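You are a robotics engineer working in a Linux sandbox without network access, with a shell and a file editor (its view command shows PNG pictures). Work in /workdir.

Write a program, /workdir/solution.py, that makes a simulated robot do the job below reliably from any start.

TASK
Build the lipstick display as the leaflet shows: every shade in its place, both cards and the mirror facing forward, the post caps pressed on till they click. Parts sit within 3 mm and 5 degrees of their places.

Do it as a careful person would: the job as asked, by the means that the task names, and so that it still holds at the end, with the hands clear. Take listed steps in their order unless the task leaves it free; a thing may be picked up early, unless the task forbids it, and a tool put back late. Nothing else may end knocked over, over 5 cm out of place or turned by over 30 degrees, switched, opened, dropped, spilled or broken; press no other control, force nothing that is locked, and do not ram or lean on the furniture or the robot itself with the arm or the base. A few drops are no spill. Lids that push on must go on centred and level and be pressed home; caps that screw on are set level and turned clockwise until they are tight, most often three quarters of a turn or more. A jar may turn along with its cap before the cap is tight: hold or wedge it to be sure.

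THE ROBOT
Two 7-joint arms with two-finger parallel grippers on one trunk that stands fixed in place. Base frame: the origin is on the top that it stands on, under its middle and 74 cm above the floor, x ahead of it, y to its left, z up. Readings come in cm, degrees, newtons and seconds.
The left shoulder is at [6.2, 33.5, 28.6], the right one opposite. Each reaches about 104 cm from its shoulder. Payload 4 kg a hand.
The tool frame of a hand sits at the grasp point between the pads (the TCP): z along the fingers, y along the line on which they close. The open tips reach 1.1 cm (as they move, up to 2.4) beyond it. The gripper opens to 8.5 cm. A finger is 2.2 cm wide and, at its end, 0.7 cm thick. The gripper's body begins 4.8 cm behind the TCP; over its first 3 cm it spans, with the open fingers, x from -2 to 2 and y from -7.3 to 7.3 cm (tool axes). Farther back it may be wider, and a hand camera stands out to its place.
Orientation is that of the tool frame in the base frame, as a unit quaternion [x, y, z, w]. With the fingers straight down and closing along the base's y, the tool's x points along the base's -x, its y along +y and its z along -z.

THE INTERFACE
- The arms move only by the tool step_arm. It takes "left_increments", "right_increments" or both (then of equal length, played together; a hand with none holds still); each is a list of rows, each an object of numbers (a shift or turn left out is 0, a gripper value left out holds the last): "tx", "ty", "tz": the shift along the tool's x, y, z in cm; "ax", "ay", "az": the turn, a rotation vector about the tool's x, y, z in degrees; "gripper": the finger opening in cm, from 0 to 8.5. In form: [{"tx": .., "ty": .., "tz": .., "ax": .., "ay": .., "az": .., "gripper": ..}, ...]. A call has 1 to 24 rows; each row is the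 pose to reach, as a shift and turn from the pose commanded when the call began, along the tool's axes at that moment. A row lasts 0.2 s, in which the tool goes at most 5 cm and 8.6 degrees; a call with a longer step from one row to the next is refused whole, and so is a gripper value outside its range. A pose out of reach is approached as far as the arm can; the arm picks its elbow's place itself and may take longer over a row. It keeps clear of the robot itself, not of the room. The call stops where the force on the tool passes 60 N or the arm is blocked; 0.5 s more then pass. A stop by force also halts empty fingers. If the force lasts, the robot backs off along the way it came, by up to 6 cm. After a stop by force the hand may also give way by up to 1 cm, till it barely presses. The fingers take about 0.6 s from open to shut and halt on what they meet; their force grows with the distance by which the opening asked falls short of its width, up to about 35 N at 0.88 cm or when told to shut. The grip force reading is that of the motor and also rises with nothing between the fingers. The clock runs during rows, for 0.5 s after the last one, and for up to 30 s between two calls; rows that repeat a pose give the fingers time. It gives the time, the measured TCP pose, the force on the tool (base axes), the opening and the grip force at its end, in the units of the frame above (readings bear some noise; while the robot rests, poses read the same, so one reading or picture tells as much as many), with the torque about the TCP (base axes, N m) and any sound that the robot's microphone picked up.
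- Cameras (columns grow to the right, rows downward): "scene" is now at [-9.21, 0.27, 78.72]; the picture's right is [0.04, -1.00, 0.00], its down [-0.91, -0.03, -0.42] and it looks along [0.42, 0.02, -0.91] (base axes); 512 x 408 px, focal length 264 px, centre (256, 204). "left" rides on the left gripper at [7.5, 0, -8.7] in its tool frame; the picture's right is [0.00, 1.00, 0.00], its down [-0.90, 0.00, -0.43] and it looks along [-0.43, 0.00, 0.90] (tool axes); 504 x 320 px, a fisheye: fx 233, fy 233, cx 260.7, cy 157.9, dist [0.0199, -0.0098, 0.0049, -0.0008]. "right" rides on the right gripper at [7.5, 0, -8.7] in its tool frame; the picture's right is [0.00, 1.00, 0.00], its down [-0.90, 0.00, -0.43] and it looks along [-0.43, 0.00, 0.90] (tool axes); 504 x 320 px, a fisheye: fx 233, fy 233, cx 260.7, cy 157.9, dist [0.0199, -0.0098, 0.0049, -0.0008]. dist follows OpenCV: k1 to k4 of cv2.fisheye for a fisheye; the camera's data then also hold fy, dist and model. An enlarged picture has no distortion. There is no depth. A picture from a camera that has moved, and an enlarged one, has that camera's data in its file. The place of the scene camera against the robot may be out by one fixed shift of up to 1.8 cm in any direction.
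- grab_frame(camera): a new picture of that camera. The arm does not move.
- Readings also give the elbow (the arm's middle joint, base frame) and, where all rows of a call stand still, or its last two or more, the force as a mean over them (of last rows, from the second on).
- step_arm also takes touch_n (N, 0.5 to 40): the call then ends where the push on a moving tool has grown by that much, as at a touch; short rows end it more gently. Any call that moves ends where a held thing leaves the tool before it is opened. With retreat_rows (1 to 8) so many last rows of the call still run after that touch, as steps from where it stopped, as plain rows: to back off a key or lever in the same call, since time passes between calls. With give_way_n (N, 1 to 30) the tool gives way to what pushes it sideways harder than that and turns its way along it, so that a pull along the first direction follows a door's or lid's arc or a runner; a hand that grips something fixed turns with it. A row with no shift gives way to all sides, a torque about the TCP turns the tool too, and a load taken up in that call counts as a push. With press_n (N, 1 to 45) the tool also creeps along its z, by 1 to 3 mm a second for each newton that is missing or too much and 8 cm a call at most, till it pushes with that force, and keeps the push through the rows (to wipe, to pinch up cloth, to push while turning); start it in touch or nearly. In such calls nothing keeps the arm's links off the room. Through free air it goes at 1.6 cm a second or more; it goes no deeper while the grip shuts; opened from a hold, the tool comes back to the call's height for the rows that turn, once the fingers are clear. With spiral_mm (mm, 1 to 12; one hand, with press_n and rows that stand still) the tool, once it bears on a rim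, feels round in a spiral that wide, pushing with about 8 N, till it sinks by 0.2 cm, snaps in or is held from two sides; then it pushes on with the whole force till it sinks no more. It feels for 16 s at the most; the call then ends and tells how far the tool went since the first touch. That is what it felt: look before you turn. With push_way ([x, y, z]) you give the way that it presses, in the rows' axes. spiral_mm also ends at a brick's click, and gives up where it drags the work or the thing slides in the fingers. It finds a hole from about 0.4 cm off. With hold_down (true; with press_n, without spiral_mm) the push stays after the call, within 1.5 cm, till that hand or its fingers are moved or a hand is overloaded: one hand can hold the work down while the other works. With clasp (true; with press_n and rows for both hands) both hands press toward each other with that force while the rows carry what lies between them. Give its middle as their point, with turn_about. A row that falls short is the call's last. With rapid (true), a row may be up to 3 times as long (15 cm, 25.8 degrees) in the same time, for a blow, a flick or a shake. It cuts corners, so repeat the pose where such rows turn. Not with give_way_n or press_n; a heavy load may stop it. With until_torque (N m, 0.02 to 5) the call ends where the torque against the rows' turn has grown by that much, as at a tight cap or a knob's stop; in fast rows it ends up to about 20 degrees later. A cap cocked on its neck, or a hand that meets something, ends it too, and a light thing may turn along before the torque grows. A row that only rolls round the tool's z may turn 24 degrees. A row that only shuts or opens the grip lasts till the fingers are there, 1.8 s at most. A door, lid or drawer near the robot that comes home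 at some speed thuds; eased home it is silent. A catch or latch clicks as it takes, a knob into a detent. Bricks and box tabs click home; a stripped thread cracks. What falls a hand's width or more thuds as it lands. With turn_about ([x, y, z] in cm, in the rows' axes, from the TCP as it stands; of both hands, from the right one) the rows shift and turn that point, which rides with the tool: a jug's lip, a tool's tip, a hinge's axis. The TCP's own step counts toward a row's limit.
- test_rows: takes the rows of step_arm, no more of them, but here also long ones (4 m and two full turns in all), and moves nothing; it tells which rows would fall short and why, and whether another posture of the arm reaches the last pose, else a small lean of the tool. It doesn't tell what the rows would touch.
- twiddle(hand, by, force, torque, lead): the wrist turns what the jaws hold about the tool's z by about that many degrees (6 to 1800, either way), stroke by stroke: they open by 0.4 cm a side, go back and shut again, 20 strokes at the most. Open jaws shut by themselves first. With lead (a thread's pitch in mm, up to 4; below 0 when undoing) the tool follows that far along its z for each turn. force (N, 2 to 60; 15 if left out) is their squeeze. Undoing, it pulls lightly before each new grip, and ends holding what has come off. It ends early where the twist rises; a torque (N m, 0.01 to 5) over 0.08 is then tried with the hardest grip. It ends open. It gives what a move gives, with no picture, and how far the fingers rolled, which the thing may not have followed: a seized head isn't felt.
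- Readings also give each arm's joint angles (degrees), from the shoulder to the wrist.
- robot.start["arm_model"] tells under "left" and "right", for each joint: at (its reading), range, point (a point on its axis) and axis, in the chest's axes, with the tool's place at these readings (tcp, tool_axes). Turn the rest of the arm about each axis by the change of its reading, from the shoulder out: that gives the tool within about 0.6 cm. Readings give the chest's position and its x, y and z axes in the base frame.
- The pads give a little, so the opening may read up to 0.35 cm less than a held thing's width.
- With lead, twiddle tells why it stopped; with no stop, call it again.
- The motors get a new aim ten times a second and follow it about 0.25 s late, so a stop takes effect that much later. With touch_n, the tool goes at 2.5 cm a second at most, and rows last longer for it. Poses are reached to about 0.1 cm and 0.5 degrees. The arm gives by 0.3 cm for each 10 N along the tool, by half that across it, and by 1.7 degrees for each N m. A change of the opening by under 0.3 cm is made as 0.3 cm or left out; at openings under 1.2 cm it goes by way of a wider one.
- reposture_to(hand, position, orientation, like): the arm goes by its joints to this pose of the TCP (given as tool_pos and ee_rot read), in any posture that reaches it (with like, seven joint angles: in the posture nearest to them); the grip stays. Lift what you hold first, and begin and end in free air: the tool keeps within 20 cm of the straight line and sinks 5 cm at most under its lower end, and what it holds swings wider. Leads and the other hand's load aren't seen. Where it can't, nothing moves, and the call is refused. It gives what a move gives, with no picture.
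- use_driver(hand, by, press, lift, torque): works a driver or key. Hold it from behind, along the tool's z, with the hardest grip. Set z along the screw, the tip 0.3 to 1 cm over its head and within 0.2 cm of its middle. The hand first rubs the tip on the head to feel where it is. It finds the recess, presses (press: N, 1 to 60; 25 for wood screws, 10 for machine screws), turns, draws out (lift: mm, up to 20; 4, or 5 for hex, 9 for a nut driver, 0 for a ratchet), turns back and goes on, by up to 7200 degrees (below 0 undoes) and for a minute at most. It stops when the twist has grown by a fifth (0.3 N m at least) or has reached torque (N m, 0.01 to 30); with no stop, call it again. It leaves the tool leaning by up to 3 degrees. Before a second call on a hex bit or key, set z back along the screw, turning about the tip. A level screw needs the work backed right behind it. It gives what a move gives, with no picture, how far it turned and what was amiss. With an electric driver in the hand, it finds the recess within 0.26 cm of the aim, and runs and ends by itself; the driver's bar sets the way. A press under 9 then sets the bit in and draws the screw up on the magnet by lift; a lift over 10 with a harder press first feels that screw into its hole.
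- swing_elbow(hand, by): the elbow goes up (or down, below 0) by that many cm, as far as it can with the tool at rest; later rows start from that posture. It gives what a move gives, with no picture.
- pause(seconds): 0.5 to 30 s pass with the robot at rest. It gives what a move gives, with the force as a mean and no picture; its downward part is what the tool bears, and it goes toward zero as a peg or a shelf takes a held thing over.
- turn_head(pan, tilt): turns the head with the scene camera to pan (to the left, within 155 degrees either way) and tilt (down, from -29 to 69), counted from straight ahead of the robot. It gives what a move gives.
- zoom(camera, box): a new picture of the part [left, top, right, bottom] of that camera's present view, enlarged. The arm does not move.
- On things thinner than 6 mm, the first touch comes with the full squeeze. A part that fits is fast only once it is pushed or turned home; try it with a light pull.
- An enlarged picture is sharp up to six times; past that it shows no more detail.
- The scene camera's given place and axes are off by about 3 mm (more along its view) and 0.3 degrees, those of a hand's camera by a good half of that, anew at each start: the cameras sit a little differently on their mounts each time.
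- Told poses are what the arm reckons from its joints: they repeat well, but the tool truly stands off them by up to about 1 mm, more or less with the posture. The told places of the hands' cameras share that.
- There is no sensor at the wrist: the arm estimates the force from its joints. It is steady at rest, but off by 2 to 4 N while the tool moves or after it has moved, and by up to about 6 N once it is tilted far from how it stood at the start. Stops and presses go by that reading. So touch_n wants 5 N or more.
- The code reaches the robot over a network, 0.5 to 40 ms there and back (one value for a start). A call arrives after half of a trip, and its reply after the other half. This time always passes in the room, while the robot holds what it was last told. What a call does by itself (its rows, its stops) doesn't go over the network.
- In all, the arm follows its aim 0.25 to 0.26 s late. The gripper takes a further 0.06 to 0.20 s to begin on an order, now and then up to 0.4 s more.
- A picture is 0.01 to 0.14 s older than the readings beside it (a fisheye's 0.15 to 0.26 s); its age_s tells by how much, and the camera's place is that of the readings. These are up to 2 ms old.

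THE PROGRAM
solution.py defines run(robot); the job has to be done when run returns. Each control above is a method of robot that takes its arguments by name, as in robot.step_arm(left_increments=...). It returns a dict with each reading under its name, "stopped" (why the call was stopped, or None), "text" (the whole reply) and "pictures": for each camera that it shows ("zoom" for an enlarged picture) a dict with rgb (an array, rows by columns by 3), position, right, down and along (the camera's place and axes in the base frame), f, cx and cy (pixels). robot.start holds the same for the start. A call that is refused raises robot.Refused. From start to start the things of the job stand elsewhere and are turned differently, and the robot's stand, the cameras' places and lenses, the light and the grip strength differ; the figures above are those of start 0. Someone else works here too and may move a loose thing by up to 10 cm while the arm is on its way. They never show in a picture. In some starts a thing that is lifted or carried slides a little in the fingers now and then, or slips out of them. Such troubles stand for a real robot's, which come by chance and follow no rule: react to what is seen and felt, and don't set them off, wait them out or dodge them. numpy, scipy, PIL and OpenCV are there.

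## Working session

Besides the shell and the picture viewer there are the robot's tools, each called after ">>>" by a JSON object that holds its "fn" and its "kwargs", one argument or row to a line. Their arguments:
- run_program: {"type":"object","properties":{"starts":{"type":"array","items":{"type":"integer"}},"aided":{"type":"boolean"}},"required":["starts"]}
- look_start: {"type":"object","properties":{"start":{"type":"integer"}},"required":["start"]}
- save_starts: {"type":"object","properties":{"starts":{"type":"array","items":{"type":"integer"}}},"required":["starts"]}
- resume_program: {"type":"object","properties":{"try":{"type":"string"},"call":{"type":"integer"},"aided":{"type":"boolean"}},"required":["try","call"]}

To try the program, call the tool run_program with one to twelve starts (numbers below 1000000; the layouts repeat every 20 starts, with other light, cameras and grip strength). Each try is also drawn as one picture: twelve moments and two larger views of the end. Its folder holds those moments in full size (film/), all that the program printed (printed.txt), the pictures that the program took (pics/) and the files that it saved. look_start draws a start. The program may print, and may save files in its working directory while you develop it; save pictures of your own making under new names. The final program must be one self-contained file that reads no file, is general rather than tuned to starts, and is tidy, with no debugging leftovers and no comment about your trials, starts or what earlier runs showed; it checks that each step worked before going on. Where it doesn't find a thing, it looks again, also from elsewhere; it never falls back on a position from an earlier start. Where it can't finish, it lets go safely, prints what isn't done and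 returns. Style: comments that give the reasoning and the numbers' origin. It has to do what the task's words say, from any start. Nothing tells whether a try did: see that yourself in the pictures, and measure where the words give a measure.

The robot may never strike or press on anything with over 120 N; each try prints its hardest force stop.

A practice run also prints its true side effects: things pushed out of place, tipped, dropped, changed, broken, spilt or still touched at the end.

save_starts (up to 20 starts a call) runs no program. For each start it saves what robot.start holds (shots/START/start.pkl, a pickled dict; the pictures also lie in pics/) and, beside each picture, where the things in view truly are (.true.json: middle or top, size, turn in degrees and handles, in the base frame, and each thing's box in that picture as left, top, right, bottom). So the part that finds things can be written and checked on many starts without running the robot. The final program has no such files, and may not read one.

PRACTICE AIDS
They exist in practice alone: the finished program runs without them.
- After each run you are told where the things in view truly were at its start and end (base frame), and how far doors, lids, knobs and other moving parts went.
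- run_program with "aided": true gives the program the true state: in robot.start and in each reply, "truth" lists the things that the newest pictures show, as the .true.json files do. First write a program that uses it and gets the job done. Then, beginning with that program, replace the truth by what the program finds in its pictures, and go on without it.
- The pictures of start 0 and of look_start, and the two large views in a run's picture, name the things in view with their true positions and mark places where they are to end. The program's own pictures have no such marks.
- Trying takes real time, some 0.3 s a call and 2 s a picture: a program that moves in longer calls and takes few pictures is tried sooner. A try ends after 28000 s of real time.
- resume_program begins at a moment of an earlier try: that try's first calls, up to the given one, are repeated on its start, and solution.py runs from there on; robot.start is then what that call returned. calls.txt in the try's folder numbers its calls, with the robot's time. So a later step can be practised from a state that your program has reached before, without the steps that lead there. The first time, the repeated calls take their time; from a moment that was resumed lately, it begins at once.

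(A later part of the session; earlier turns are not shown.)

```bash
cd /workdir; cat src/i_scene.py
```

```text
# ---------------------------------------------------------------------------------------------------------------------
# The robot in its scene: travelling and looking
# ---------------------------------------------------------------------------------------------------------------------

SURVEY_HEIGHT = 36.0
TABLE_LOW, TABLE_HIGH = (-14, -72), (74, 76)
SEEN = 0.4          # a thing that is in view shows 0.6 to 0.9 of its edges


def thinned(way, count=10):
    return [way[i] for i in sorted(set(np.linspace(0, len(way) - 1, count).round().astype(int)))]


def nearest(views, frame):
    """The three views that show a place from nearest."""
    place = frame[:3, 3]
    return sorted((view for view in views if view.holds(view.pixels(place))), key=lambda view: norm(view.eye - place))[:3]


def best_of(fits):
    return max(fits, key=lambda result: result[1])


def level(frame):
    """The upright frame at the same place."""
    return shift(*frame[:3, 3])


@dataclass
class Hold:
    arm: Arm
    thing: Thing
    grip: np.ndarray        # the thing's pose in the tool frame
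    width: float
    rests: list             # where it was taken from, and where else it may come to rest if it slips out

    @property
    def pose(self):
        return self.arm.pose @ self.grip

    def hand_at(self, frame):
        return frame @ inverse(self.grip)


class Scene:
    def __init__(self, robot):
        self.arms = [Arm(robot, side) for side in ("left", "right")]
        self.base, self.rack, self.leaflet = base(), rack(), leaflet()
        self.posts, self.mirror = [post(), post()], mirror()
        self.header, self.strip = card("header card", 21.7, HEADER_HEIGHT, 2.6), card("shade strip", 21.6, 3.8, 1.3)
        self.riser, self.pot, self.caps = riser(), pot(), [cap(), cap()]
        self.glosses = [gloss(shade) for shade in GLOSS_SHADES]
        self.lipsticks = [lipstick(shade) for shade in LIPSTICK_SHADES]
        self.racked = [*self.posts, self.mirror, self.header, self.strip]
        self.loose = [self.riser, *self.glosses, *self.lipsticks, self.pot, *self.caps]
        self.body = robot_body(self.arms)
        self.things = [self.body, self.base, self.rack, self.leaflet, *self.racked, *self.loose]
        self.working = None     # the arm that is not parked
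        self.hold = None
        self.done = set()       # the parts that are in their places
        self.barred = []        # arms with poses that they have turned out not to reach

    def cloud(self, *without):
        return cloud_of(thing for thing in self.things if thing not in without)

    def screens(self, *without):
        return [solid for thing in self.things if thing.pose is not None and thing not in without
                for solid in placed(thing.solids, thing.pose)]

    def engage(self, arm):
        """Only one arm is over the table at a time."""
        if self.working not in (None, arm):
            self.park(self.working)
        self.working = arm

    def way_to(self, arm, goal, opening=0):
        solids = hand_solids(round(max(opening, arm.width), 1))
        if self.hold:
            solids = solids + placed(self.hold.thing.solids, self.hold.grip)
        return plan_way(arm, arm.pose, goal, solids, self.cloud(), (2.0, 1.3, 0.7))

    def can_go(self, arm, goal, solids, cloud):
        """Whether a roomy way leads to the goal that the robot itself finds within reach."""
        way = plan_way(arm, arm.pose, goal, solids, cloud)
        if way:
            self.engage(arm)
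        return bool(way) and arm.reaches(thinned(way) + [goal])

    def move(self, arm, way, **options):
        """A move through free air: nothing may stop it."""
        stopped = arm.follow(way, **options)["stopped"]
        self.check_hold()
        if stopped:
            raise Trouble(f"the {arm.side} arm was stopped: {stopped}")

    def check_hold(self):
        if self.hold and self.hold.arm.width < self.hold.width - 0.2:
            hold, self.hold = self.hold, None
            below = [frame for frame in hold.rests if norm((frame - hold.pose)[:2, 3]) < 3]
            raise Lost(f"the {hold.thing.name} has slipped out of the fingers",
                       *below or [shift(z=-hold.pose[2, 3]) @ hold.pose])

    def travel(self, arm, goal, opening=None):
        self.engage(arm)
        way = self.way_to(arm, goal, opening or 0)
        if way is None:
            self.barred.append((arm, goal))
            raise Trouble(f"the {arm.side} arm finds no free way")
        self.move(arm, way[:1])
        self.move(arm, way[1:], grip=opening)
        arm.note(arm.call("swing_elbow", hand=arm.side, by=10))
        if norm(arm.pose[:3, 3] - way[-1][:3, 3]) > 1.5 or not arm.reaches([goal]):
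            self.barred.append((arm, goal))
            raise Trouble(f"the {arm.side} arm falls short")
        self.move(arm, [way[-1], goal], step=2.5)
        arm.rest()

    def go_to_any(self, hands, opening):
        """Brings a hand to the one of these poses that is easiest to get to; tells whether there was one."""
        cloud = self.cloud()
        choices = [(strain(arm, hand, opening, cloud) + 3 * (arm is not self.working)
                    + norm(turn_of(inverse(arm.pose) @ hand)) / 180, arm, hand) for arm in self.arms for hand in hands]
        for cost, arm, hand in sorted(choices, key=lambda choice: choice[0])[:6]:
            if cost < 8 and self.can_go(arm, hand, hand_solids(opening), cloud):
                self.travel(arm, hand, opening)
                return True
        return False

    def park(self, arm):
        """Out to the side, so far that the elbow leans away from the other arm."""
        self.travel(arm, shift(4, 72 * arm.sign, SURVEY_HEIGHT) @ fingers_down(-90 * arm.sign), WIDE)
        self.working = None

    def sweep(self, arm):
        """Views of this arm's half of the table."""
        self.travel(arm, shift(2, 57 * arm.sign, SURVEY_HEIGHT) @ fingers_down(-90 * arm.sign), WIDE)
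        views = arm.look_round()
        for x, y in ((28, 60), (28, 44), (28, 28), (28, 12), (28, -4), (10, 12)):
            self.travel(arm, shift(x, y * arm.sign, SURVEY_HEIGHT) @ fingers_down(90 * arm.sign), WIDE)
            views += arm.look_round()
        return views

    def survey(self):
        for arm in self.arms:
            self.move(arm, [shift(z=SURVEY_HEIGHT - arm.pose[2, 3]) @ arm.pose])
        self.park(self.arms[1])
        views = {arm: self.sweep(arm) for arm in self.arms}
        chart = Chart(sum(views.values(), []), TABLE_LOW, TABLE_HIGH)
        for thing, reach in ((self.base, 6), (self.rack, 6), (self.leaflet, 30)):
            score, thing.pose = chart.search(thing.patches, [turn(z=yaw) for yaw in range(-reach, reach + 1, 2)])[0]
            if score < 0.4:
                raise Trouble(f"the {thing.name} is not to be seen")
        self.fill_rack()
        for arm in self.arms[::-1]:
            self.calibrate(arm, views[arm], arm is self.arms[-1])
        views = sum(views.values(), [])
        self.rack.pose, _ = fit(self.rack.solids, self.rack.pose, views, (0.8, 0.8, 0, 0, 0, 3))
        self.fill_rack()
        self.chart = Chart(views, TABLE_LOW, TABLE_HIGH)
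        for thing in self.loose:
            self.spot(thing, self.chart)
        # The floor may have the table's colour, but whatever lies between the things' feet is table.
        feet = self.cloud()
        self.table = cv2.convexHull(feet[feet[:, 2] < 1, :2].astype(np.float32))

    def fill_rack(self):
        for thing, place in zip(self.racked, RACK_PLACES):
            thing.pose = self.rack.pose @ shift(*place, RACK_FLOOR)

    def calibrate(self, arm, survey, first):
        """Finds how the camera sits on the hand, from views of the base with the hand turned all ways."""
        views, solids = [], self.base.solids
        self.engage(arm)
        for yaw, height in itertools.product((0, 90, 180, 270), (20, 32)):
            hand = self.base.pose @ shift(z=height) @ fingers_down(yaw) @ shift(x=height / 5 - 6)
            if strain(arm, hand, WIDE, self.cloud()) < 4 and clearance(hand_solids(WIDE), hand, self.cloud(), 2.5) > 2.2 \
                    and self.way_to(arm, hand, WIDE):
                self.travel(arm, hand, WIDE)
                views.append(arm.look(carry(self.base.pose, lattice((-8.5, 8.5), (-14, 14), [BASE_TOP]))))
        views += [view for view in survey if view.holds(view.pixels(self.base.pose[:3, 3]), -100)]
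        seen = []
        for view in views:
            own, _ = fit(solids, self.base.pose, [view], (0.9, 0.9, 0, 0, 0, 1.5))
            own, quality = fit(solids, own, [view], (0.2, 0.2, 0.5, 0.3, 0.3, 0.3))
            if quality > 0.45:
                seen.append(Edges(view, solids, own, 0.2))
                seen[-1].match(own, 0.03)
        if len(seen) < 4:
            raise Trouble("the base is not seen well enough to check the cameras")
        start = self.base.pose

        def misses(x):
            frame = moved(start, (*x[:2], 0, 0, 0, x[2]))
            return np.concatenate([edges.misses(frame, moved(edges.view.camera, x[3:])) for edges in seen])

        x = least_squares(misses, np.zeros(9), loss="soft_l1", f_scale=0.015).x
        found = moved(start, (*x[:2], 0, 0, 0, x[2]))
        if first:
            self.base.pose = found
        arm.offset = self.base.pose[:3, 3] - found[:3, 3]
        arm.mount = moved(arm.mount, x[3:])
        for view in survey:
            view.camera = shift(*arm.offset) @ moved(view.camera, x[3:])

    def taken(self, thing, height):
        """Where this thing cannot be, as something else is; base and rack count up to this height."""
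        others = [other for other in self.loose if other is not thing and other.pose is not None]
        return [solid for other in others for solid in placed(other.solids[:1], other.pose)] + \
            placed([box(18, 33, -1, height)], self.base.pose) + placed([box(11, 25, -1, height)], self.rack.pose) + \
            placed([box(16, 42, -1, 30, x=8)], self.leaflet.pose) + \
            [drum(9, -1, 30, *arm.shoulder[:2]) for arm in self.arms] + [drum(9, -1, 30), box(18, 5, -1, 30, x=-2)]

    def spot(self, thing, chart, fallen=False):
        """Looks for a thing by its colours and keeps the guess that its edges bear out best."""
        guesses = chart.search(thing.patches, thing.stances(), self.taken(thing, 30), 3)
        for floor in (0, BASE_TOP) if fallen and thing.flank else ():
            lying = [shift(z=floor) @ stance for stance in thing.lying()]
            guesses += chart.search(thing.flank, lying, self.taken(thing, BASE_TOP), 2, len(lying))
        best, thing.pose = 0.15, None
        for score, guess in sorted(guesses, key=lambda guess: -guess[0]):
            if score > best:
                near = nearest(chart.views, guess)
                found, quality = self.settle(thing, guess, near, 0.6, 15 if thing.period == 90 else 6)
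                if tilt_of(found) > 45:     # it may lie on something
                    found, quality = fit(thing.solids, found, near, (0.6, 0.2, 0.2, 2, 8, 0), self.screens(thing))
                if quality > SEEN and score * quality > best:
                    best, thing.pose = score * quality, found
        if fallen and thing in self.caps and thing.pose is not None:       # its colours are the same from all sides
            thing.pose, _ = best_of(fit_outline(thing.solids, thing.pose @ stance, nearest(chart.views, thing.pose))
                                    for stance in thing.stances() + thing.lying())
        return thing.pose is not None

    def settle(self, thing, guess, views, reach, twist):
        """The pose of a resting thing, which can only be off by a shift and a turn about the vertical."""
        frame = level(guess)
        twist = 0 if thing.period == 0 and tilt_of(guess) < 5 else twist
        found, quality = fit(placed(thing.solids, inverse(frame) @ guess), frame, views,
                             (reach, reach, 0, 0, 0, twist), self.screens(thing))
        return found @ inverse(frame) @ guess, quality

    def look_at(self, arm, thing, frame, margin=0.6):
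        return arm.look(carry(frame, thing.corners + margin * np.sign(thing.corners - thing.corners.mean(0))))

    def find(self, thing):
        """Looks for a lost thing at its haunts, then round them, then over the whole table."""
        if thing.haunts:
            place, close, wide = thing.haunts[0][:3, 3], [], []
            for side in (0, 120, 240):
                if self.go_to_any([shift(*place[:2], 27) @ fingers_down(side + yaw) @ shift(x=-back)
                                   for back in (3, 10, -4) for yaw in (0, 30, -30)], WIDE):
                    close.append(self.look_at(self.working, thing, thing.haunts[0], 2))
                    wide += self.working.look_round()
            found, quality = best_of(self.settle(thing, haunt, close, 0.4, 3) for haunt in thing.haunts)
            if quality > 0.55:
                thing.pose = found
            if quality > 0.55 or wide and thing.patches and self.spot(thing, Chart(wide, place - 18, place + 18), True):
                return
        if thing.patches:
            self.chart = Chart([view for arm in self.arms for view in self.sweep(arm)], TABLE_LOW, TABLE_HIGH)
        if not thing.patches or not self.spot(thing, self.chart, True):
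            raise Trouble(f"the {thing.name} is nowhere to be seen")
```

```bash
cd /workdir; cat src/j_handler.py src/k_job.py
```

```text
# ---------------------------------------------------------------------------------------------------------------------
# Taking and placing
# ---------------------------------------------------------------------------------------------------------------------

TOUCH = 6           # the force reading wanders by up to 4 N
# The holes leave 0.06 cm a side, about what a picture tells. A foot that lands on the rim is lifted and tried again at
# these offsets along and across the camera's view; along it, a picture tells least.
HOPS = sorted(itertools.product((0, 0.1, -0.1, 0.2, -0.2, 0.3, -0.3), (0, 0.07, -0.07, 0.14, -0.14)),
              key=lambda hop: norm(np.multiply(hop, (0.7, 1))))[:21]


def hovers(thing, hand, opening):
    """The heights over a grasp from which the hand looks at a thing: over all parts, just over this one, and round it."""
    tips = lowest(finger_solids(opening), hand)
    over_all, over_it = OVER_PARTS + 0.5 - tips, carry(thing.pose, thing.corners)[:, 2].max() + 1.5 - tips
    return [over_all, over_it, 0] if over_all > over_it + 2.5 else [max(over_all, over_it), 0]


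class Handler(Scene):
    def choose(self, thing, place):
        """A plan whose ways are free and that the robot itself finds within reach, or None."""
        cloud = self.cloud(thing)
        for _ in range(20):
            plan = plan_move(self.arms, thing, place, cloud, self.barred)
            if plan is None:
                break
            arm, pick, put = plan.arm, thing.pose @ plan.spin @ plan.grasp.hand, plan.place @ plan.grasp.hand
            solids = hand_solids(plan.opening) + placed(thing.solids, inverse(plan.grasp.hand))
            if not self.can_go(arm, pick, solids, cloud):
                self.barred.append((arm, pick))
            elif not plan_way(arm, pick, put, solids, cloud) or not self.can_go(arm, put, solids, cloud):
                self.barred.append((arm, put))
            else:
                return plan
        return None

    def take(self, thing, plan):
        """Comes down on a thing in stages with a look at each, since it may be moved while the arm is on its way."""
        arm, grasp = plan.arm, plan.spin @ plan.grasp.hand
        rises = hovers(thing, thing.pose @ grasp, plan.opening)
        self.travel(arm, shift(z=rises[0]) @ thing.pose @ grasp, plan.opening)
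        for last, rise in zip([None] + rises, rises):
            if last:
                self.move(arm, [shift(z=last) @ thing.pose @ grasp])
                self.move(arm, [shift(z=rise) @ thing.pose @ grasp], step=0.5, touch_n=8)
                arm.rest()
            reach = 0.3 if last or thing not in self.loose else 0.7
            twist = 1 if thing not in self.loose else 3 if last or thing.period != 90 else 10
            found, quality = self.settle(thing, thing.pose, [self.look_at(arm, thing, thing.pose, 1.0)], reach, twist)
            if quality < SEEN:
                raise Lost(f"the {thing.name} is no longer where it was", thing.pose)
            thing.pose = found
        self.move(arm, [thing.pose @ grasp])
        arm.squeeze(0)
        arm.rest()
        width, view = arm.width, self.look_at(arm, thing, thing.pose)
        found, quality = self.settle(thing, thing.pose, [view], 0.15, 0)
        if abs(width - plan.grasp.width) > 0.2 or quality < SEEN:
            arm.squeeze(plan.opening)
            raise Lost(f"the fingers closed to {width:.1f} cm, not on the {thing.name}", thing.pose)
        self.hold = Hold(arm, thing, inverse(view.hand) @ found @ plan.spin, width, [found @ plan.spin])
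        thing.pose = None
        self.move(arm, [shift(z=3) @ arm.pose], step=0.6)

    def regard(self):
        """Looks how the held thing sits now: it can slide down between the pads and swing about them."""
        hold = self.hold
        self.check_hold()
        view, screens = self.look_at(hold.arm, hold.thing, hold.pose), self.screens()
        pads = level(view.hand @ shift(z=finger_reach(hold.width) - 0.9)) @ turn(z=yaw_of(view.hand))
        sits = inverse(pads) @ hold.pose
        solids = placed(hold.thing.solids, sits)
        slide, swing = hold.thing.slack
        reach = (0, 0.1, slide / 12, 0.3, swing / 10, 0.2)
        found, quality = fit(solids, pads, [view], reach, screens)
        if slide:
            slid, _ = fit(solids, pads, [view], (0, 0, slide, 0, swing, 0), screens)
            slid, better = fit(solids, slid, [view], reach, screens)
            if better > quality + 0.02:         # in doubt it has not moved
                found, quality = slid, better
        if quality > SEEN:
            hold.grip = inverse(view.hand) @ found @ sits

    def sight(self, place, depth, holders):
        """The place as this hand's camera sees it from here; each posture has its own error of up to 1 mm."""
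        hold, frame = self.hold, level(place)
        foot = hold.thing.corners[:, :2].max(0)
        view = hold.arm.look(carry(place, lattice(*np.outer(foot + 4, (1, -1)), [depth])))
        solids = [solid for holder in holders for solid in placed(holder.solids, inverse(frame) @ holder.pose)]
        found, quality = fit(solids, frame, [view], (0.2, 0.2, 0, 0, 0, 0.2 * (foot.max() > 5)),
                             self.screens(*holders) + placed(hold.thing.solids, hold.pose))
        return found @ inverse(frame) @ place if quality > 0.5 else place

    def level_out(self, rim):
        """Sets a card down beside its slot: that swings it level between the pads and tells its height."""
        hold, arm, beside = self.hold, self.hold.arm, rim @ shift(x=-0.55)
        self.move(arm, [hold.hand_at(shift(z=2.5) @ beside)])
        arm.follow([hold.hand_at(shift(z=-1) @ beside)], step=0.15, touch_n=TOUCH + 2)
        arm.rest()
        self.check_hold()
        print(hold.thing.name, "levelled at", (inverse(beside) @ hold.pose)[:3, 3].round(2))
        hold.grip = inverse(arm.pose) @ shift(z=rim[2, 3] - hold.pose[2, 3]) @ hold.pose
        self.move(arm, [shift(z=1) @ arm.pose], step=0.5)

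    def sink(self, aim, depth):
        """Lowers the held thing from just over the rim till it touches; tells whether that is on the floor."""
        hold, arm = self.hold, self.hold.arm
        foot = hold.thing.corners[hold.thing.corners[:, 2] < 1]
        for height, step, touch in ((depth - 0.6, 0.1, TOUCH), (-0.6, 0.2, TOUCH), (-0.6, 0.1, 2 * TOUCH)):
            if arm.follow([hold.hand_at(shift(z=height) @ aim)], step=step, touch_n=touch)["stopped"] or height < 0:
                arm.rest()
                self.regard()
                gap = carry(hold.pose, foot)[:, 2].max() - aim[2, 3]
                print(hold.thing.name, "foot at", (inverse(level(aim)) @ hold.pose)[:3, 3].round(2), round(gap, 2))
                if gap < 0.45 or gap > depth - 0.3:
                    return gap < 0.45
        return False

    def lower(self, place, depth, holders=()):
        """Brings the held thing down into a hole of this depth; returns where it then stands."""
        hold, arm = self.hold, self.hold.arm
        hold.rests += [place, shift(z=depth) @ place]
        self.travel(arm, hold.hand_at(shift(z=depth + 2.5) @ place))
        self.regard()
        for hop in [(0, 0)] + HOPS:
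            if not any(hold.thing.slack):
                self.level_out(shift(z=depth) @ place)
            self.move(arm, [hold.hand_at(shift(z=depth + 1) @ place)])
            arm.rest()
            self.regard()
            seen = self.sight(place, depth, holders) if holders else place
            aim = shift(*carry(turn(z=yaw_of(arm.pose)), (*hop, 0))) @ seen
            for height in (0.7, 0.4):       # the second move makes up for what the first has missed
                self.move(arm, [hold.hand_at(shift(z=depth + height) @ aim)])
            if self.sink(aim, depth):
                return seen
            self.move(arm, [shift(z=max(place[2, 3] + depth + 2.5 - hold.pose[2, 3], 0.5)) @ arm.pose], step=0.6)
        raise Trouble(f"the {hold.thing.name} does not go in")

    def let_go(self, place, away=(0, 0, 1)):
        """Opens the fingers, draws back and checks that the thing stands at its place."""
        (arm, thing, width), self.hold = (self.hold.arm, self.hold.thing, self.hold.width), None
        thing.pose = place
        arm.squeeze(max(width + LET_GO, 1.3))       # under 1.2 cm the fingers go by way of a wider opening
        self.move(arm, [shift(*np.multiply(away, 7)) @ arm.pose], step=1.0)
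        arm.rest()
        view = self.look_at(arm, thing, place)
        found, quality = self.settle(thing, place, [view], 0.25, 1)
        if quality < SEEN:
            raise Lost(f"the {thing.name} does not stand where it was let go", place)
        thing.pose = found
        return view

    def set_down(self, place):
        """Lowers the held thing till it touches a flat top, and lets it go."""
        hold, arm = self.hold, self.hold.arm
        hold.rests.append(place)
        self.travel(arm, hold.hand_at(shift(z=2.5) @ place))
        self.regard()
        self.move(arm, [hold.hand_at(shift(z=1) @ place)])
        arm.follow([hold.hand_at(shift(z=-1) @ place)], step=0.1, touch_n=TOUCH)
        self.let_go(place)

    def free_spots(self, thing):
        """Places on the bare table where the thing could be set down, those midway between the arms first."""
        cloud, bare = self.cloud(thing), self.chart.layer("bare", 0)
        for x, y in sorted(itertools.product(range(12, 60, 4), range(-56, 60, 4)), key=lambda at: np.hypot(at[0] - 24, at[1])):
            cells = ((thing.skin[:, :2] + (x, y) - self.chart.low) / Chart.CELL).astype(int)
            if cv2.pointPolygonTest(self.table, (x, y), True) > 3 and bare[tuple(cells.T)].mean() > 0.6 and \
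                    clearance(thing.solids, shift(x, y, 0.2), cloud, 3.1) > 3:
                yield shift(x, y)

    def fetch(self, thing, place):
        """Takes a thing so that it can be brought to the place. One that has fallen over, or that no one grasp gets
        there, is first stood on a free spot. Returns the place, turned as the grasp needs it."""
        plan = None if thing.fallen else self.choose(thing, place)
        if plan is None and thing in self.loose:
            cloud = self.cloud(thing)
            for spot in itertools.islice(self.free_spots(thing), 40):
                onward = plan_move(self.arms, replace(thing, pose=spot), place, cloud, self.barred)
                first = onward and self.choose(thing, spot)
                if first:
                    self.take(thing, first)
                    self.set_down(first.place)
                    plan = self.choose(thing, place)
                    break
        if plan is None:
            raise Trouble(f"no arm can bring the {thing.name} to its place")
        self.take(thing, plan)
        return plan.place

    def put_back(self, thing):
        """Frees the hand: the held thing goes back to where it was taken from, or else down where the hand is."""
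        hold = self.hold
        try:
            if thing in self.racked:
                self.let_go(self.lower(hold.rests[0], RACK_TOP - RACK_FLOOR))
            else:
                self.set_down(hold.rests[0])
        except Trouble:
            if not self.hold:
                raise
            hold.arm.follow([shift(z=-hold.pose[2, 3] - 0.5) @ hold.arm.pose], step=0.4, touch_n=TOUCH)
            self.let_go(hold.pose)


# ---------------------------------------------------------------------------------------------------------------------
# The job
# ---------------------------------------------------------------------------------------------------------------------

ROUNDS = 5          # how often a part is tried


def stands_at(frame, place):
    return norm((frame - place)[:3, 3]) < 0.3 and tilt_of(frame) < 3


class Builder(Handler):
    @property
    def clicks(self):
        return sum(arm.clicks for arm in self.arms)

    def insert(self, thing, place, depth, holders):
        if not stands_at(thing.pose, place):        # one that slips out over its hole may drop in
            self.let_go(self.lower(self.fetch(thing, place), depth, holders))

    def into_base(self, thing, spot, yaw=0, rim=BASE_TOP):
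        self.insert(thing, self.base.pose @ shift(*spot, FLOOR) @ turn(z=yaw), rim - FLOOR, [self.base])

    def into_riser(self, thing, hole):
        self.insert(thing, self.riser.pose @ shift(*hole, RISER_TOP - HOLE), HOLE, [self.riser])

    def slide_header(self, thing):
        left, right = (post.pose[:3, 3] for post in self.posts)
        middle = shift(*(left + right) / 2) @ turn(z=np.degrees(np.arctan2(*(right - left)[:2] * (1, -1))))
        self.insert(thing, middle @ shift(z=POST_TOP - GROOVE), GROOVE, self.posts)

    def cap_post(self, thing, holder, clicks):
        """Sets a cap on its peg and presses it with the shut fingertips till there are more clicks than before."""
        self.insert(thing, holder.pose @ shift(z=POST_TOP), PEG, [holder])
        over = level(thing.pose) @ shift(z=CAP_TOP + finger_reach(0) + 3)
        if not self.go_to_any([over @ fingers_down(yaw) for yaw in range(0, 360, 30)], 0.0):
            raise Trouble("no hand gets over the post cap")
        arm = self.working
        top = shift(z=-3) @ arm.pose
        self.move(arm, [shift(z=0.6) @ top])
        arm.follow([shift(z=-0.5) @ top], step=0.1, touch_n=TOUCH)
        for force in (15, 25, 35, 45):
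            if self.clicks == clicks:
                arm.press(force)
        self.move(arm, [shift(z=5) @ top], step=1.0)
        if self.clicks == clicks:
            raise Lost("the post cap did not click", thing.pose)

    def set_riser(self, thing):
        """The header card leaves no room for an upright hand over the riser's recess. So the riser goes in leaning
        forward, as deep as the recess takes it that way, and slides home when it is let go."""
        home = self.base.pose @ shift(*RISER_PLACE, FLOOR)
        if stands_at(thing.pose, home):
            return
        entry = self.base.pose @ shift(*RISER_PLACE, BASE_TOP) @ shift(x=-2.05) @ turn(y=-8.6) @ shift(2, 0, -0.85)
        place = self.fetch(thing, entry)
        hold, arm = self.hold, self.hold.arm
        hold.rests += [home, place]
        self.travel(arm, hold.hand_at(shift(-0.5, 0, 2) @ place))
        self.regard()
        place = self.sight(place, 1, [self.base])
        self.move(arm, [hold.hand_at(shift(z=1.2) @ place)])
        arm.follow([hold.hand_at(place)], step=0.1, touch_n=TOUCH)
        view = self.let_go(home, (-0.2, 0, 1.2))
        found, _ = best_of(fit(thing.solids, frame, [view], (0.2, 0.1, 0.5, 2, 4, 0.3), self.screens(thing))
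                           for frame in (thing.pose, entry))
        if not stands_at(found, home):
            thing.pose = found
            raise Trouble("the gloss riser has not slid home")

    def steps(self):
        """The leaflet's seven steps. Each gives its parts, each with how it goes in, and the parts that it rests on."""
        yield {post: partial(self.into_base, spot=spot, yaw=yaw, rim=SOCKET_TOP)
               for post, spot, yaw in zip(self.posts, SOCKETS, (0, 180))}, []
        yield {self.header: self.slide_header}, self.posts
        for cap, post in zip(self.caps, self.posts):
            yield {cap: partial(self.cap_post, holder=post, clicks=self.clicks)}, [self.header]
        yield {self.riser: self.set_riser}, []
        yield {gloss: partial(self.into_riser, hole=hole) for gloss, hole in zip(self.glosses, RISER_HOLES)}, [self.riser]
        for parts in (zip((self.mirror, self.strip, self.pot), (MIRROR_PLACE, STRIP_PLACE, POT_PLACE)),
                      zip(self.lipsticks, RINGS)):
            yield {thing: partial(self.into_base, spot=spot) for thing, spot in parts}, []

    def works(self, task, thing):
        """Runs a task on a part. If it goes wrong, that is told and the hand rises clear."""
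        try:
            task(thing)
            return True
        except Trouble as trouble:
            print(f"Trouble: {trouble}.")
            if isinstance(trouble, Lost):
                thing.pose, thing.haunts = None, trouble.haunts
            if arm := self.working:
                arm.follow([shift(z=np.clip(arm.headroom(arm.pose), 0, 5)) @ arm.pose], step=1.0)
            return False

    def attempt(self, thing, action):
        """Tries to put in one part. After a failure the hand is freed, and a lost part is looked for at once, lest the
        hand knock it over."""
        if thing.pose is not None and self.works(action, thing):
            self.done.add(thing)
        if self.hold and not self.works(self.put_back, thing) and self.hold:
            raise Trouble(f"the {thing.name} cannot be set down")
        if thing.pose is None:
            self.works(self.find, thing)

    def build(self):
        """Works through the steps; within one, a part that fails waits till the others are out of its way."""
        self.survey()
        for parts, supports in self.steps():
            barred = {thing: [] for thing in parts}
            for _, thing in itertools.product(range(ROUNDS), parts):
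                if thing not in self.done and self.done.issuperset(supports):
                    self.barred = barred[thing]
                    self.attempt(thing, parts[thing])
        self.park(self.working)


def run(robot):
    builder = Builder(robot)
    try:
        builder.build()
    except Trouble as trouble:
        print(f"Trouble: {trouble}.")
    missing = [thing.name for thing in builder.racked + builder.loose if thing not in builder.done]
    print(f"Not done: {', '.join(missing)}." if missing else "The display is built.")
```

```bash
cd /workdir; for s in 1 3 8; do echo == $s; grep -E "NOTE|FIND|PLAN|Trouble|Not done|test " runs/020_start$s/log.txt | cut -c1-230 | awk 'NR<=70'; done; ls runs/020_start1
```

```text
== 1
[250 245s] PLAN post [41.96 29.88  0.5 ] yaw -0.0 tilt 0.0 -> left pick yaw 90 put yaw 90 lean 0 cost 1.9
[290 307s] PLAN post [41.96 23.88  0.5 ] yaw -0.0 tilt 0.0 -> left pick yaw -90 put yaw 90 lean 10 cost 3.1
[290 307s] PLAN post [41.96 23.88  0.5 ] yaw -0.0 tilt 0.0 -> right pick yaw -90 put yaw 90 lean 10 cost 3.1
[337 369s] PLAN header card [46.26 21.38  0.5 ] yaw -0.0 tilt 0.0 -> left pick yaw -90 put yaw -90 lean 0 cost 2.6
[387 433s] PLAN post cap [47.37 42.07  0.  ] yaw -0.0 tilt 0.0 -> left pick yaw -165 put yaw 90 lean 0 cost 2.9
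[412 458s] NOTE dropped post cap [49.36 26.93 13.05] yaw 157.4 tilt 0.4
[412 458s] PRINT Trouble: the post cap has slipped out of the fingers.
[443 480s] FIND post cap [48.75 27.62  1.2 ] yaw 30.0 tilt 90.0  []
[443 480s] PLAN post cap [48.75 27.62  1.2 ] yaw 30.0 tilt 90.0 none
[443 480s] PLAN post cap [48.75 27.62  1.2 ] yaw 30.0 tilt 90.0 none
[443 480s] PLAN post cap [48.75 27.62  1.2 ] yaw 30.0 tilt 90.0 none
[443 480s] PLAN post cap [48.75 27.62  1.2 ] yaw 30.0 tilt 90.0 none
[443 480s] PLAN post cap [48.75 27.62  1.2 ] yaw 30.0 tilt 90.0 none
[443 480s] PLAN post cap [48.75 27.62  1.2 ] yaw 30.0 tilt 90.0 none
[443 480s] PLAN post cap [48.75 27.62  1.2 ] yaw 30.0 tilt 90.0 none
[443 480s] PLAN post cap [48.75 27.62  1.2 ] yaw 30.0 tilt 90.0 none
[443 480s] PLAN post cap [48.75 27.62  1.2 ] yaw 30.0 tilt 90.0 none
[443 480s] PLAN post cap [48.75 27.62  1.2 ] yaw 30.0 tilt 90.0 none
[443 480s] PLAN post cap [48.75 27.62  1.2 ] yaw 30.0 tilt 90.0 none
[443 480s] PLAN post cap [48.75 27.62  1.2 ] yaw 30.0 tilt 90.0 none
[443 480s] PLAN post cap [48.75 27.62  1.2 ] yaw 30.0 tilt 90.0 none
[443 480s] PLAN post cap [48.75 27.62  1.2 ] yaw 30.0 tilt 90.0 none
[443 480s] PLAN post cap [48.75 27.62  1.2 ] yaw 30.0 tilt 90.0 none
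[443 480s] PLAN post cap [48.75 27.62  1.2 ] yaw 30.0 tilt 90.0 none
[443 480s] PLAN post cap [48.75 27.62  1.2 ] yaw 30.0 tilt 90.0 none
[443 480s] PLAN post cap [48.75 27.62  1.2 ] yaw 30.0 tilt 90.0 none
[443 480s] PLAN post cap [48.75 27.62  1.2 ] yaw 30.0 tilt 90.0 none
[443 480s] PLAN post cap [48.75 27.62  1.2 ] yaw 30.0 tilt 90.0 none
[443 480s] PLAN post cap [48.75 27.62  1.2 ] yaw 30.0 tilt 90.0 none
[443 480s] PLAN post cap [48.75 27.62  1.2 ] yaw 30.0 tilt 90.0 none
[443 480s] PLAN post cap [48.75 27.62  1.2 ] yaw 30.0 tilt 90.0 none
[443 480s] PLAN post cap [48.75 27.62  1.2 ] yaw 30.0 tilt 90.0 none
[443 480s] PLAN post cap [48.75 27.62  1.2 ] yaw 30.0 tilt 90.0 none
[443 480s] PLAN post cap [48.75 27.62  1.2 ] yaw 30.0 tilt 90.0 none
[443 480s] PLAN post cap [48.75 27.62  1.2 ] yaw 30.0 tilt 90.0 none
[443 480s] PLAN post cap [48.75 27.62  1.2 ] yaw 30.0 tilt 90.0 none
[443 480s] PLAN post cap [48.75 27.62  1.2 ] yaw 30.0 tilt 90.0 none
[443 480s] PLAN post cap [48.75 27.62  1.2 ] yaw 30.0 tilt 90.0 none
[443 480s] PLAN post cap [48.75 27.62  1.2 ] yaw 30.0 tilt 90.0 none
[443 480s] PLAN post cap [48.75 27.62  1.2 ] yaw 30.0 tilt 90.0 none
[443 480s] PLAN post cap [48.75 27.62  1.2 ] yaw 30.0 tilt 90.0 none
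[443 480s] PLAN post cap [48.75 27.62  1.2 ] yaw 30.0 tilt 90.0 none
[443 480s] PLAN post cap [48.75 27.62  1.2 ] yaw 30.0 tilt 90.0 none
[443 480s] PLAN post cap [48.75 27.62  1.2 ] yaw 30.0 tilt 90.0 none
[443 480s] PLAN post cap [48.75 27.62  1.2 ] yaw 30.0 tilt 90.0 none
[443 480s] PLAN post cap [48.75 27.62  1.2 ] yaw 30.0 tilt 90.0 none
[443 480s] PLAN post cap [48.75 27.62  1.2 ] yaw 30.0 tilt 90.0 none
[443 480s] PLAN post cap [48.75 27.62  1.2 ] yaw 30.0 tilt 90.0 none
[443 480s] PRINT Trouble: no arm can bring the post cap to its place.
[444 492s] PLAN post cap [48.75 27.62  1.2 ] yaw 30.0 tilt 90.0 none
[444 492s] PLAN post cap [48.75 27.62  1.2 ] yaw 30.0 tilt 90.0 none
[444 492s] PLAN post cap [48.75 27.62  1.2 ] yaw 30.0 tilt 90.0 none
[444 492s] PLAN post cap [48.75 27.62  1.2 ] yaw 30.0 tilt 90.0 none
[444 492s] PLAN post cap [48.75 27.62  1.2 ] yaw 30.0 tilt 90.0 none
[444 492s] PLAN post cap [48.75 27.62  1.2 ] yaw 30.0 tilt 90.0 none
[444 492s] PLAN post cap [48.75 27.62  1.2 ] yaw 30.0 tilt 90.0 none
[444 492s] PLAN post cap [48.75 27.62  1.2 ] yaw 30.0 tilt 90.0 none
[444 492s] PLAN post cap [48.75 27.62  1.2 ] yaw 30.0 tilt 90.0 none
[444 492s] PLAN post cap [48.75 27.62  1.2 ] yaw 30.0 tilt 90.0 none
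[444 492s] PLAN post cap [48.75 27.62  1.2 ] yaw 30.0 tilt 90.0 none
[444 492s] PLAN post cap [48.75 27.62  1.2 ] yaw 30.0 tilt 90.0 none
[444 492s] PLAN post cap [48.75 27.62  1.2 ] yaw 30.0 tilt 90.0 none
[444 492s] PLAN post cap [48.75 27.62  1.2 ] yaw 30.0 tilt 90.0 none
[444 492s] PLAN post cap [48.75 27.62  1.2 ] yaw 30.0 tilt 90.0 none
[444 492s] PLAN post cap [48.75 27.62  1.2 ] yaw 30.0 tilt 90.0 none
[444 492s] PLAN post cap [48.75 27.62  1.2 ] yaw 30.0 tilt 90.0 none
[444 492s] PLAN post cap [48.75 27.62  1.2 ] yaw 30.0 tilt 90.0 none
[444 492s] PLAN post cap [48.75 27.62  1.2 ] yaw 30.0 tilt 90.0 none
[444 492s] PLAN post cap [48.75 27.62  1.2 ] yaw 30.0 tilt 90.0 none
[444 492s] PLAN post cap [48.75 27.62  1.2 ] yaw 30.0 tilt 90.0 none
== 3
[252 257s] PLAN post [42.  40.   0.5] yaw -0.2 tilt 0.0 -> left pick yaw 90 put yaw 90 lean 0 cost 1.9
[292 319s] PLAN post [41.98 34.    0.5 ] yaw -0.2 tilt 0.0 -> left pick yaw -90 put yaw 90 lean 0 cost 2.1
[292 319s] PLAN post [41.98 34.    0.5 ] yaw -0.2 tilt 0.0 -> left pick yaw -90 put yaw 90 lean 10 cost 2.7
[292 319s] PLAN post [41.98 34.    0.5 ] yaw -0.2 tilt 0.0 -> left pick yaw -90 put yaw 90 lean 10 cost 2.8
[292 319s] PLAN post [41.98 34.    0.5 ] yaw -0.2 tilt 0.0 -> left pick yaw -90 put yaw 90 lean 20 cost 3.6
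[333 367s] PLAN header card [46.27 31.48  0.5 ] yaw -0.2 tilt 0.0 -> left pick yaw -90 put yaw -90 lean 0 cost 2.4
[378 423s] PLAN post cap [21.27 45.7   0.  ] yaw -0.0 tilt 0.0 -> left pick yaw -105 put yaw 90 lean 20 cost 3.5
[403 450s] NOTE dropped post cap [32.3  39.   13.64] yaw -164.9 tilt 0.5
[403 450s] PRINT Trouble: the post cap has slipped out of the fingers.
[435 478s] FIND post cap [33.06 45.51  1.2 ] yaw -100.0 tilt 90.0  []
[435 478s] PLAN post cap [33.06 45.51  1.2 ] yaw -100.0 tilt 90.0 none
[435 478s] PLAN post cap [33.06 45.51  1.2 ] yaw -100.0 tilt 90.0 none
[435 478s] PLAN post cap [33.06 45.51  1.2 ] yaw -100.0 tilt 90.0 none
[435 478s] PLAN post cap [33.06 45.51  1.2 ] yaw -100.0 tilt 90.0 none
[435 478s] PLAN post cap [33.06 45.51  1.2 ] yaw -100.0 tilt 90.0 none
[435 478s] PLAN post cap [33.06 45.51  1.2 ] yaw -100.0 tilt 90.0 none
[435 478s] PLAN post cap [33.06 45.51  1.2 ] yaw -100.0 tilt 90.0 none
[435 478s] PLAN post cap [33.06 45.51  1.2 ] yaw -100.0 tilt 90.0 none
[435 478s] PLAN post cap [33.06 45.51  1.2 ] yaw -100.0 tilt 90.0 none
[435 478s] PLAN post cap [33.06 45.51  1.2 ] yaw -100.0 tilt 90.0 none
[435 478s] PLAN post cap [33.06 45.51  1.2 ] yaw -100.0 tilt 90.0 none
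[435 478s] PLAN post cap [33.06 45.51  1.2 ] yaw -100.0 tilt 90.0 none
[435 478s] PLAN post cap [33.06 45.51  1.2 ] yaw -100.0 tilt 90.0 none
[435 478s] PLAN post cap [33.06 45.51  1.2 ] yaw -100.0 tilt 90.0 none
[435 478s] PLAN post cap [33.06 45.51  1.2 ] yaw -100.0 tilt 90.0 none
[435 478s] PLAN post cap [33.06 45.51  1.2 ] yaw -100.0 tilt 90.0 none
[435 478s] PLAN post cap [33.06 45.51  1.2 ] yaw -100.0 tilt 90.0 none
[435 478s] PLAN post cap [33.06 45.51  1.2 ] yaw -100.0 tilt 90.0 none
[435 478s] PLAN post cap [33.06 45.51  1.2 ] yaw -100.0 tilt 90.0 none
[435 478s] PLAN post cap [33.06 45.51  1.2 ] yaw -100.0 tilt 90.0 none
[435 478s] PLAN post cap [33.06 45.51  1.2 ] yaw -100.0 tilt 90.0 none
[435 478s] PLAN post cap [33.06 45.51  1.2 ] yaw -100.0 tilt 90.0 none
[435 478s] PLAN post cap [33.06 45.51  1.2 ] yaw -100.0 tilt 90.0 none
[435 478s] PLAN post cap [33.06 45.51  1.2 ] yaw -100.0 tilt 90.0 none
[435 478s] PLAN post cap [33.06 45.51  1.2 ] yaw -100.0 tilt 90.0 none
[435 478s] PLAN post cap [33.06 45.51  1.2 ] yaw -100.0 tilt 90.0 none
[435 478s] PLAN post cap [33.06 45.51  1.2 ] yaw -100.0 tilt 90.0 none
[435 478s] PLAN post cap [33.06 45.51  1.2 ] yaw -100.0 tilt 90.0 none
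[435 478s] PLAN post cap [33.06 45.51  1.2 ] yaw -100.0 tilt 90.0 none
[435 478s] PLAN post cap [33.06 45.51  1.2 ] yaw -100.0 tilt 90.0 none
[435 478s] PLAN post cap [33.06 45.51  1.2 ] yaw -100.0 tilt 90.0 none
[435 478s] PLAN post cap [33.06 45.51  1.2 ] yaw -100.0 tilt 90.0 none
[435 478s] PLAN post cap [33.06 45.51  1.2 ] yaw -100.0 tilt 90.0 none
[435 478s] PLAN post cap [33.06 45.51  1.2 ] yaw -100.0 tilt 90.0 none
[435 478s] PLAN post cap [33.06 45.51  1.2 ] yaw -100.0 tilt 90.0 none
[435 478s] PLAN post cap [33.06 45.51  1.2 ] yaw -100.0 tilt 90.0 none
[435 478s] PLAN post cap [33.06 45.51  1.2 ] yaw -100.0 tilt 90.0 none
[435 478s] PLAN post cap [33.06 45.51  1.2 ] yaw -100.0 tilt 90.0 none
[435 478s] PLAN post cap [33.06 45.51  1.2 ] yaw -100.0 tilt 90.0 none
[435 478s] PLAN post cap [33.06 45.51  1.2 ] yaw -100.0 tilt 90.0 none
[435 478s] PRINT Trouble: no arm can bring the post cap to its place.
[436 491s] PLAN post cap [33.06 45.51  1.2 ] yaw -100.0 tilt 90.0 none
[436 491s] PLAN post cap [33.06 45.51  1.2 ] yaw -100.0 tilt 90.0 none
[436 491s] PLAN post cap [33.06 45.51  1.2 ] yaw -100.0 tilt 90.0 none
[436 491s] PLAN post cap [33.06 45.51  1.2 ] yaw -100.0 tilt 90.0 none
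[436 491s] PLAN post cap [33.06 45.51  1.2 ] yaw -100.0 tilt 90.0 none
[436 491s] PLAN post cap [33.06 45.51  1.2 ] yaw -100.0 tilt 90.0 none
[436 491s] PLAN post cap [33.06 45.51  1.2 ] yaw -100.0 tilt 90.0 none
[436 491s] PLAN post cap [33.06 45.51  1.2 ] yaw -100.0 tilt 90.0 none
[436 491s] PLAN post cap [33.06 45.51  1.2 ] yaw -100.0 tilt 90.0 none
[436 491s] PLAN post cap [33.06 45.51  1.2 ] yaw -100.0 tilt 90.0 none
[436 491s] PLAN post cap [33.06 45.51  1.2 ] yaw -100.0 tilt 90.0 none
[436 491s] PLAN post cap [33.06 45.51  1.2 ] yaw -100.0 tilt 90.0 none
[436 491s] PLAN post cap [33.06 45.51  1.2 ] yaw -100.0 tilt 90.0 none
[436 491s] PLAN post cap [33.06 45.51  1.2 ] yaw -100.0 tilt 90.0 none
[436 491s] PLAN post cap [33.06 45.51  1.2 ] yaw -100.0 tilt 90.0 none
[436 491s] PLAN post cap [33.06 45.51  1.2 ] yaw -100.0 tilt 90.0 none
[436 491s] PLAN post cap [33.06 45.51  1.2 ] yaw -100.0 tilt 90.0 none
[436 491s] PLAN post cap [33.06 45.51  1.2 ] yaw -100.0 tilt 90.0 none
[436 491s] PLAN post cap [33.06 45.51  1.2 ] yaw -100.0 tilt 90.0 none
== 8
[251 252s] PLAN post [41.89 39.9   0.5 ] yaw -0.0 tilt 0.0 -> left pick yaw 90 put yaw 90 lean 0 cost 1.9
[291 314s] PLAN post [41.89 33.9   0.5 ] yaw -0.0 tilt 0.0 -> left pick yaw -90 put yaw 90 lean 0 cost 2.1
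[291 314s] PLAN post [41.89 33.9   0.5 ] yaw -0.0 tilt 0.0 -> left pick yaw -90 put yaw 90 lean 10 cost 2.7
[291 314s] PLAN post [41.89 33.9   0.5 ] yaw -0.0 tilt 0.0 -> left pick yaw -90 put yaw 90 lean 10 cost 2.8
[291 314s] PLAN post [41.89 33.9   0.5 ] yaw -0.0 tilt 0.0 -> left pick yaw -90 put yaw 90 lean 20 cost 3.6
[331 359s] PLAN header card [46.18 31.4   0.5 ] yaw -0.0 tilt 0.0 -> left pick yaw -90 put yaw -90 lean 0 cost 2.4
[376 412s] PLAN post cap [ 9.08 23.03  0.  ] yaw -0.0 tilt 0.0 -> left pick yaw 90 put yaw 90 lean 30 cost 4.0
[402 439s] NOTE dropped post cap [17.12 15.   13.14] yaw 90.1 tilt 0.5
[402 439s] PRINT Trouble: the post cap has slipped out of the fingers.
[433 459s] FIND post cap [14.45 15.17  1.2 ] yaw -0.0 tilt 90.0  []
[433 459s] PLAN post cap [14.45 15.17  1.2 ] yaw -0.0 tilt 90.0 -> right pick yaw 0 put yaw -60 lean 45 cost 2.2
[476 515s] PLAN post cap [20.2  -0.26  0.  ] yaw -60.0 tilt 0.0 -> left pick yaw 150 put yaw 90 lean 0 cost 2.7
[506 552s] PRINT Trouble: the fingers closed to 2.7 cm, not on the post cap.
[537 575s] FIND post cap [20.72 -0.95  1.2 ] yaw 120.0 tilt 90.0  []
[537 575s] PLAN post cap [20.72 -0.95  1.2 ] yaw 120.0 tilt 90.0 -> right pick yaw -60 put yaw 135 lean 45 cost 2.1
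[581 633s] PLAN post cap [20.07 -0.    0.  ] yaw 135.0 tilt 0.0 -> left pick yaw 135 put yaw 90 lean 0 cost 2.7
[644 703s] PLAN post cap [8.37 9.38 0.  ] yaw -0.0 tilt 0.0 -> right pick yaw -75 put yaw -90 lean 0 cost 2.8
[676 743s] NOTE dropped post cap [26.86  2.   14.67] yaw -82.4 tilt 0.6
[676 743s] PRINT Trouble: the post cap has slipped out of the fingers.
[834 876s] FIND post cap none []
[834 876s] PRINT Trouble: the post cap is nowhere to be seen.
[866 903s] FIND post cap [38.   17.76  1.2 ] yaw 140.0 tilt 90.0  []
[866 903s] PLAN post cap [38.   17.76  1.2 ] yaw 140.0 tilt 90.0 none
[866 903s] PLAN post cap [38.   17.76  1.2 ] yaw 140.0 tilt 90.0 none
[866 903s] PLAN post cap [38.   17.76  1.2 ] yaw 140.0 tilt 90.0 none
[866 903s] PLAN post cap [38.   17.76  1.2 ] yaw 140.0 tilt 90.0 none
[866 903s] PLAN post cap [38.   17.76  1.2 ] yaw 140.0 tilt 90.0 none
[866 903s] PLAN post cap [38.   17.76  1.2 ] yaw 140.0 tilt 90.0 none
[866 903s] PLAN post cap [38.   17.76  1.2 ] yaw 140.0 tilt 90.0 none
[866 903s] PLAN post cap [38.   17.76  1.2 ] yaw 140.0 tilt 90.0 none
[866 903s] PLAN post cap [38.   17.76  1.2 ] yaw 140.0 tilt 90.0 none
[866 903s] PLAN post cap [38.   17.76  1.2 ] yaw 140.0 tilt 90.0 none
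[866 903s] PLAN post cap [38.   17.76  1.2 ] yaw 140.0 tilt 90.0 none
[866 903s] PLAN post cap [38.   17.76  1.2 ] yaw 140.0 tilt 90.0 none
[866 903s] PLAN post cap [38.   17.76  1.2 ] yaw 140.0 tilt 90.0 none
[866 903s] PLAN post cap [38.   17.76  1.2 ] yaw 140.0 tilt 90.0 none
[866 903s] PLAN post cap [38.   17.76  1.2 ] yaw 140.0 tilt 90.0 none
[866 903s] PLAN post cap [38.   17.76  1.2 ] yaw 140.0 tilt 90.0 none
[866 903s] PLAN post cap [38.   17.76  1.2 ] yaw 140.0 tilt 90.0 none
[866 903s] PLAN post cap [38.   17.76  1.2 ] yaw 140.0 tilt 90.0 none
[866 903s] PLAN post cap [38.   17.76  1.2 ] yaw 140.0 tilt 90.0 none
[866 903s] PLAN post cap [38.   17.76  1.2 ] yaw 140.0 tilt 90.0 none
[866 903s] PLAN post cap [38.   17.76  1.2 ] yaw 140.0 tilt 90.0 none
[866 903s] PLAN post cap [38.   17.76  1.2 ] yaw 140.0 tilt 90.0 none
[866 903s] PLAN post cap [38.   17.76  1.2 ] yaw 140.0 tilt 90.0 none
[866 903s] PLAN post cap [38.   17.76  1.2 ] yaw 140.0 tilt 90.0 none
[866 903s] PLAN post cap [38.   17.76  1.2 ] yaw 140.0 tilt 90.0 none
[866 903s] PLAN post cap [38.   17.76  1.2 ] yaw 140.0 tilt 90.0 none
[866 903s] PLAN post cap [38.   17.76  1.2 ] yaw 140.0 tilt 90.0 none
[866 903s] PLAN post cap [38.   17.76  1.2 ] yaw 140.0 tilt 90.0 none
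[866 903s] PLAN post cap [38.   17.76  1.2 ] yaw 140.0 tilt 90.0 none
[866 903s] PLAN post cap [38.   17.76  1.2 ] yaw 140.0 tilt 90.0 none
[866 903s] PLAN post cap [38.   17.76  1.2 ] yaw 140.0 tilt 90.0 none
[866 903s] PLAN post cap [38.   17.76  1.2 ] yaw 140.0 tilt 90.0 none
[866 903s] PLAN post cap [38.   17.76  1.2 ] yaw 140.0 tilt 90.0 none
[866 903s] PLAN post cap [38.   17.76  1.2 ] yaw 140.0 tilt 90.0 none
[866 903s] PLAN post cap [38.   17.76  1.2 ] yaw 140.0 tilt 90.0 none
[866 903s] PLAN post cap [38.   17.76  1.2 ] yaw 140.0 tilt 90.0 none
[866 903s] PLAN post cap [38.   17.76  1.2 ] yaw 140.0 tilt 90.0 none
[866 903s] PLAN post cap [38.   17.76  1.2 ] yaw 140.0 tilt 90.0 none
[866 903s] PLAN post cap [38.   17.76  1.2 ] yaw 140.0 tilt 90.0 none
[866 903s] PLAN post cap [38.   17.76  1.2 ] yaw 140.0 tilt 90.0 none
[866 903s] PRINT Trouble: no arm can bring the post cap to its place.
[867 916s] PLAN post cap [38.   17.76  1.2 ] yaw 140.0 tilt 90.0 none
[867 916s] PLAN post cap [38.   17.76  1.2 ] yaw 140.0 tilt 90.0 none
[867 916s] PLAN post cap [38.   17.76  1.2 ] yaw 140.0 tilt 90.0 none
[867 916s] PLAN post cap [38.   17.76  1.2 ] yaw 140.0 tilt 90.0 none
[867 916s] PLAN post cap [38.   17.76  1.2 ] yaw 140.0 tilt 90.0 none
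[867 916s] PLAN post cap [38.   17.76  1.2 ] yaw 140.0 tilt 90.0 none
[867 916s] PLAN post cap [38.   17.76  1.2 ] yaw 140.0 tilt 90.0 none
calls.txt
film
film.png
fits.pkl
log.txt
pics
printed.txt
solution.py
```

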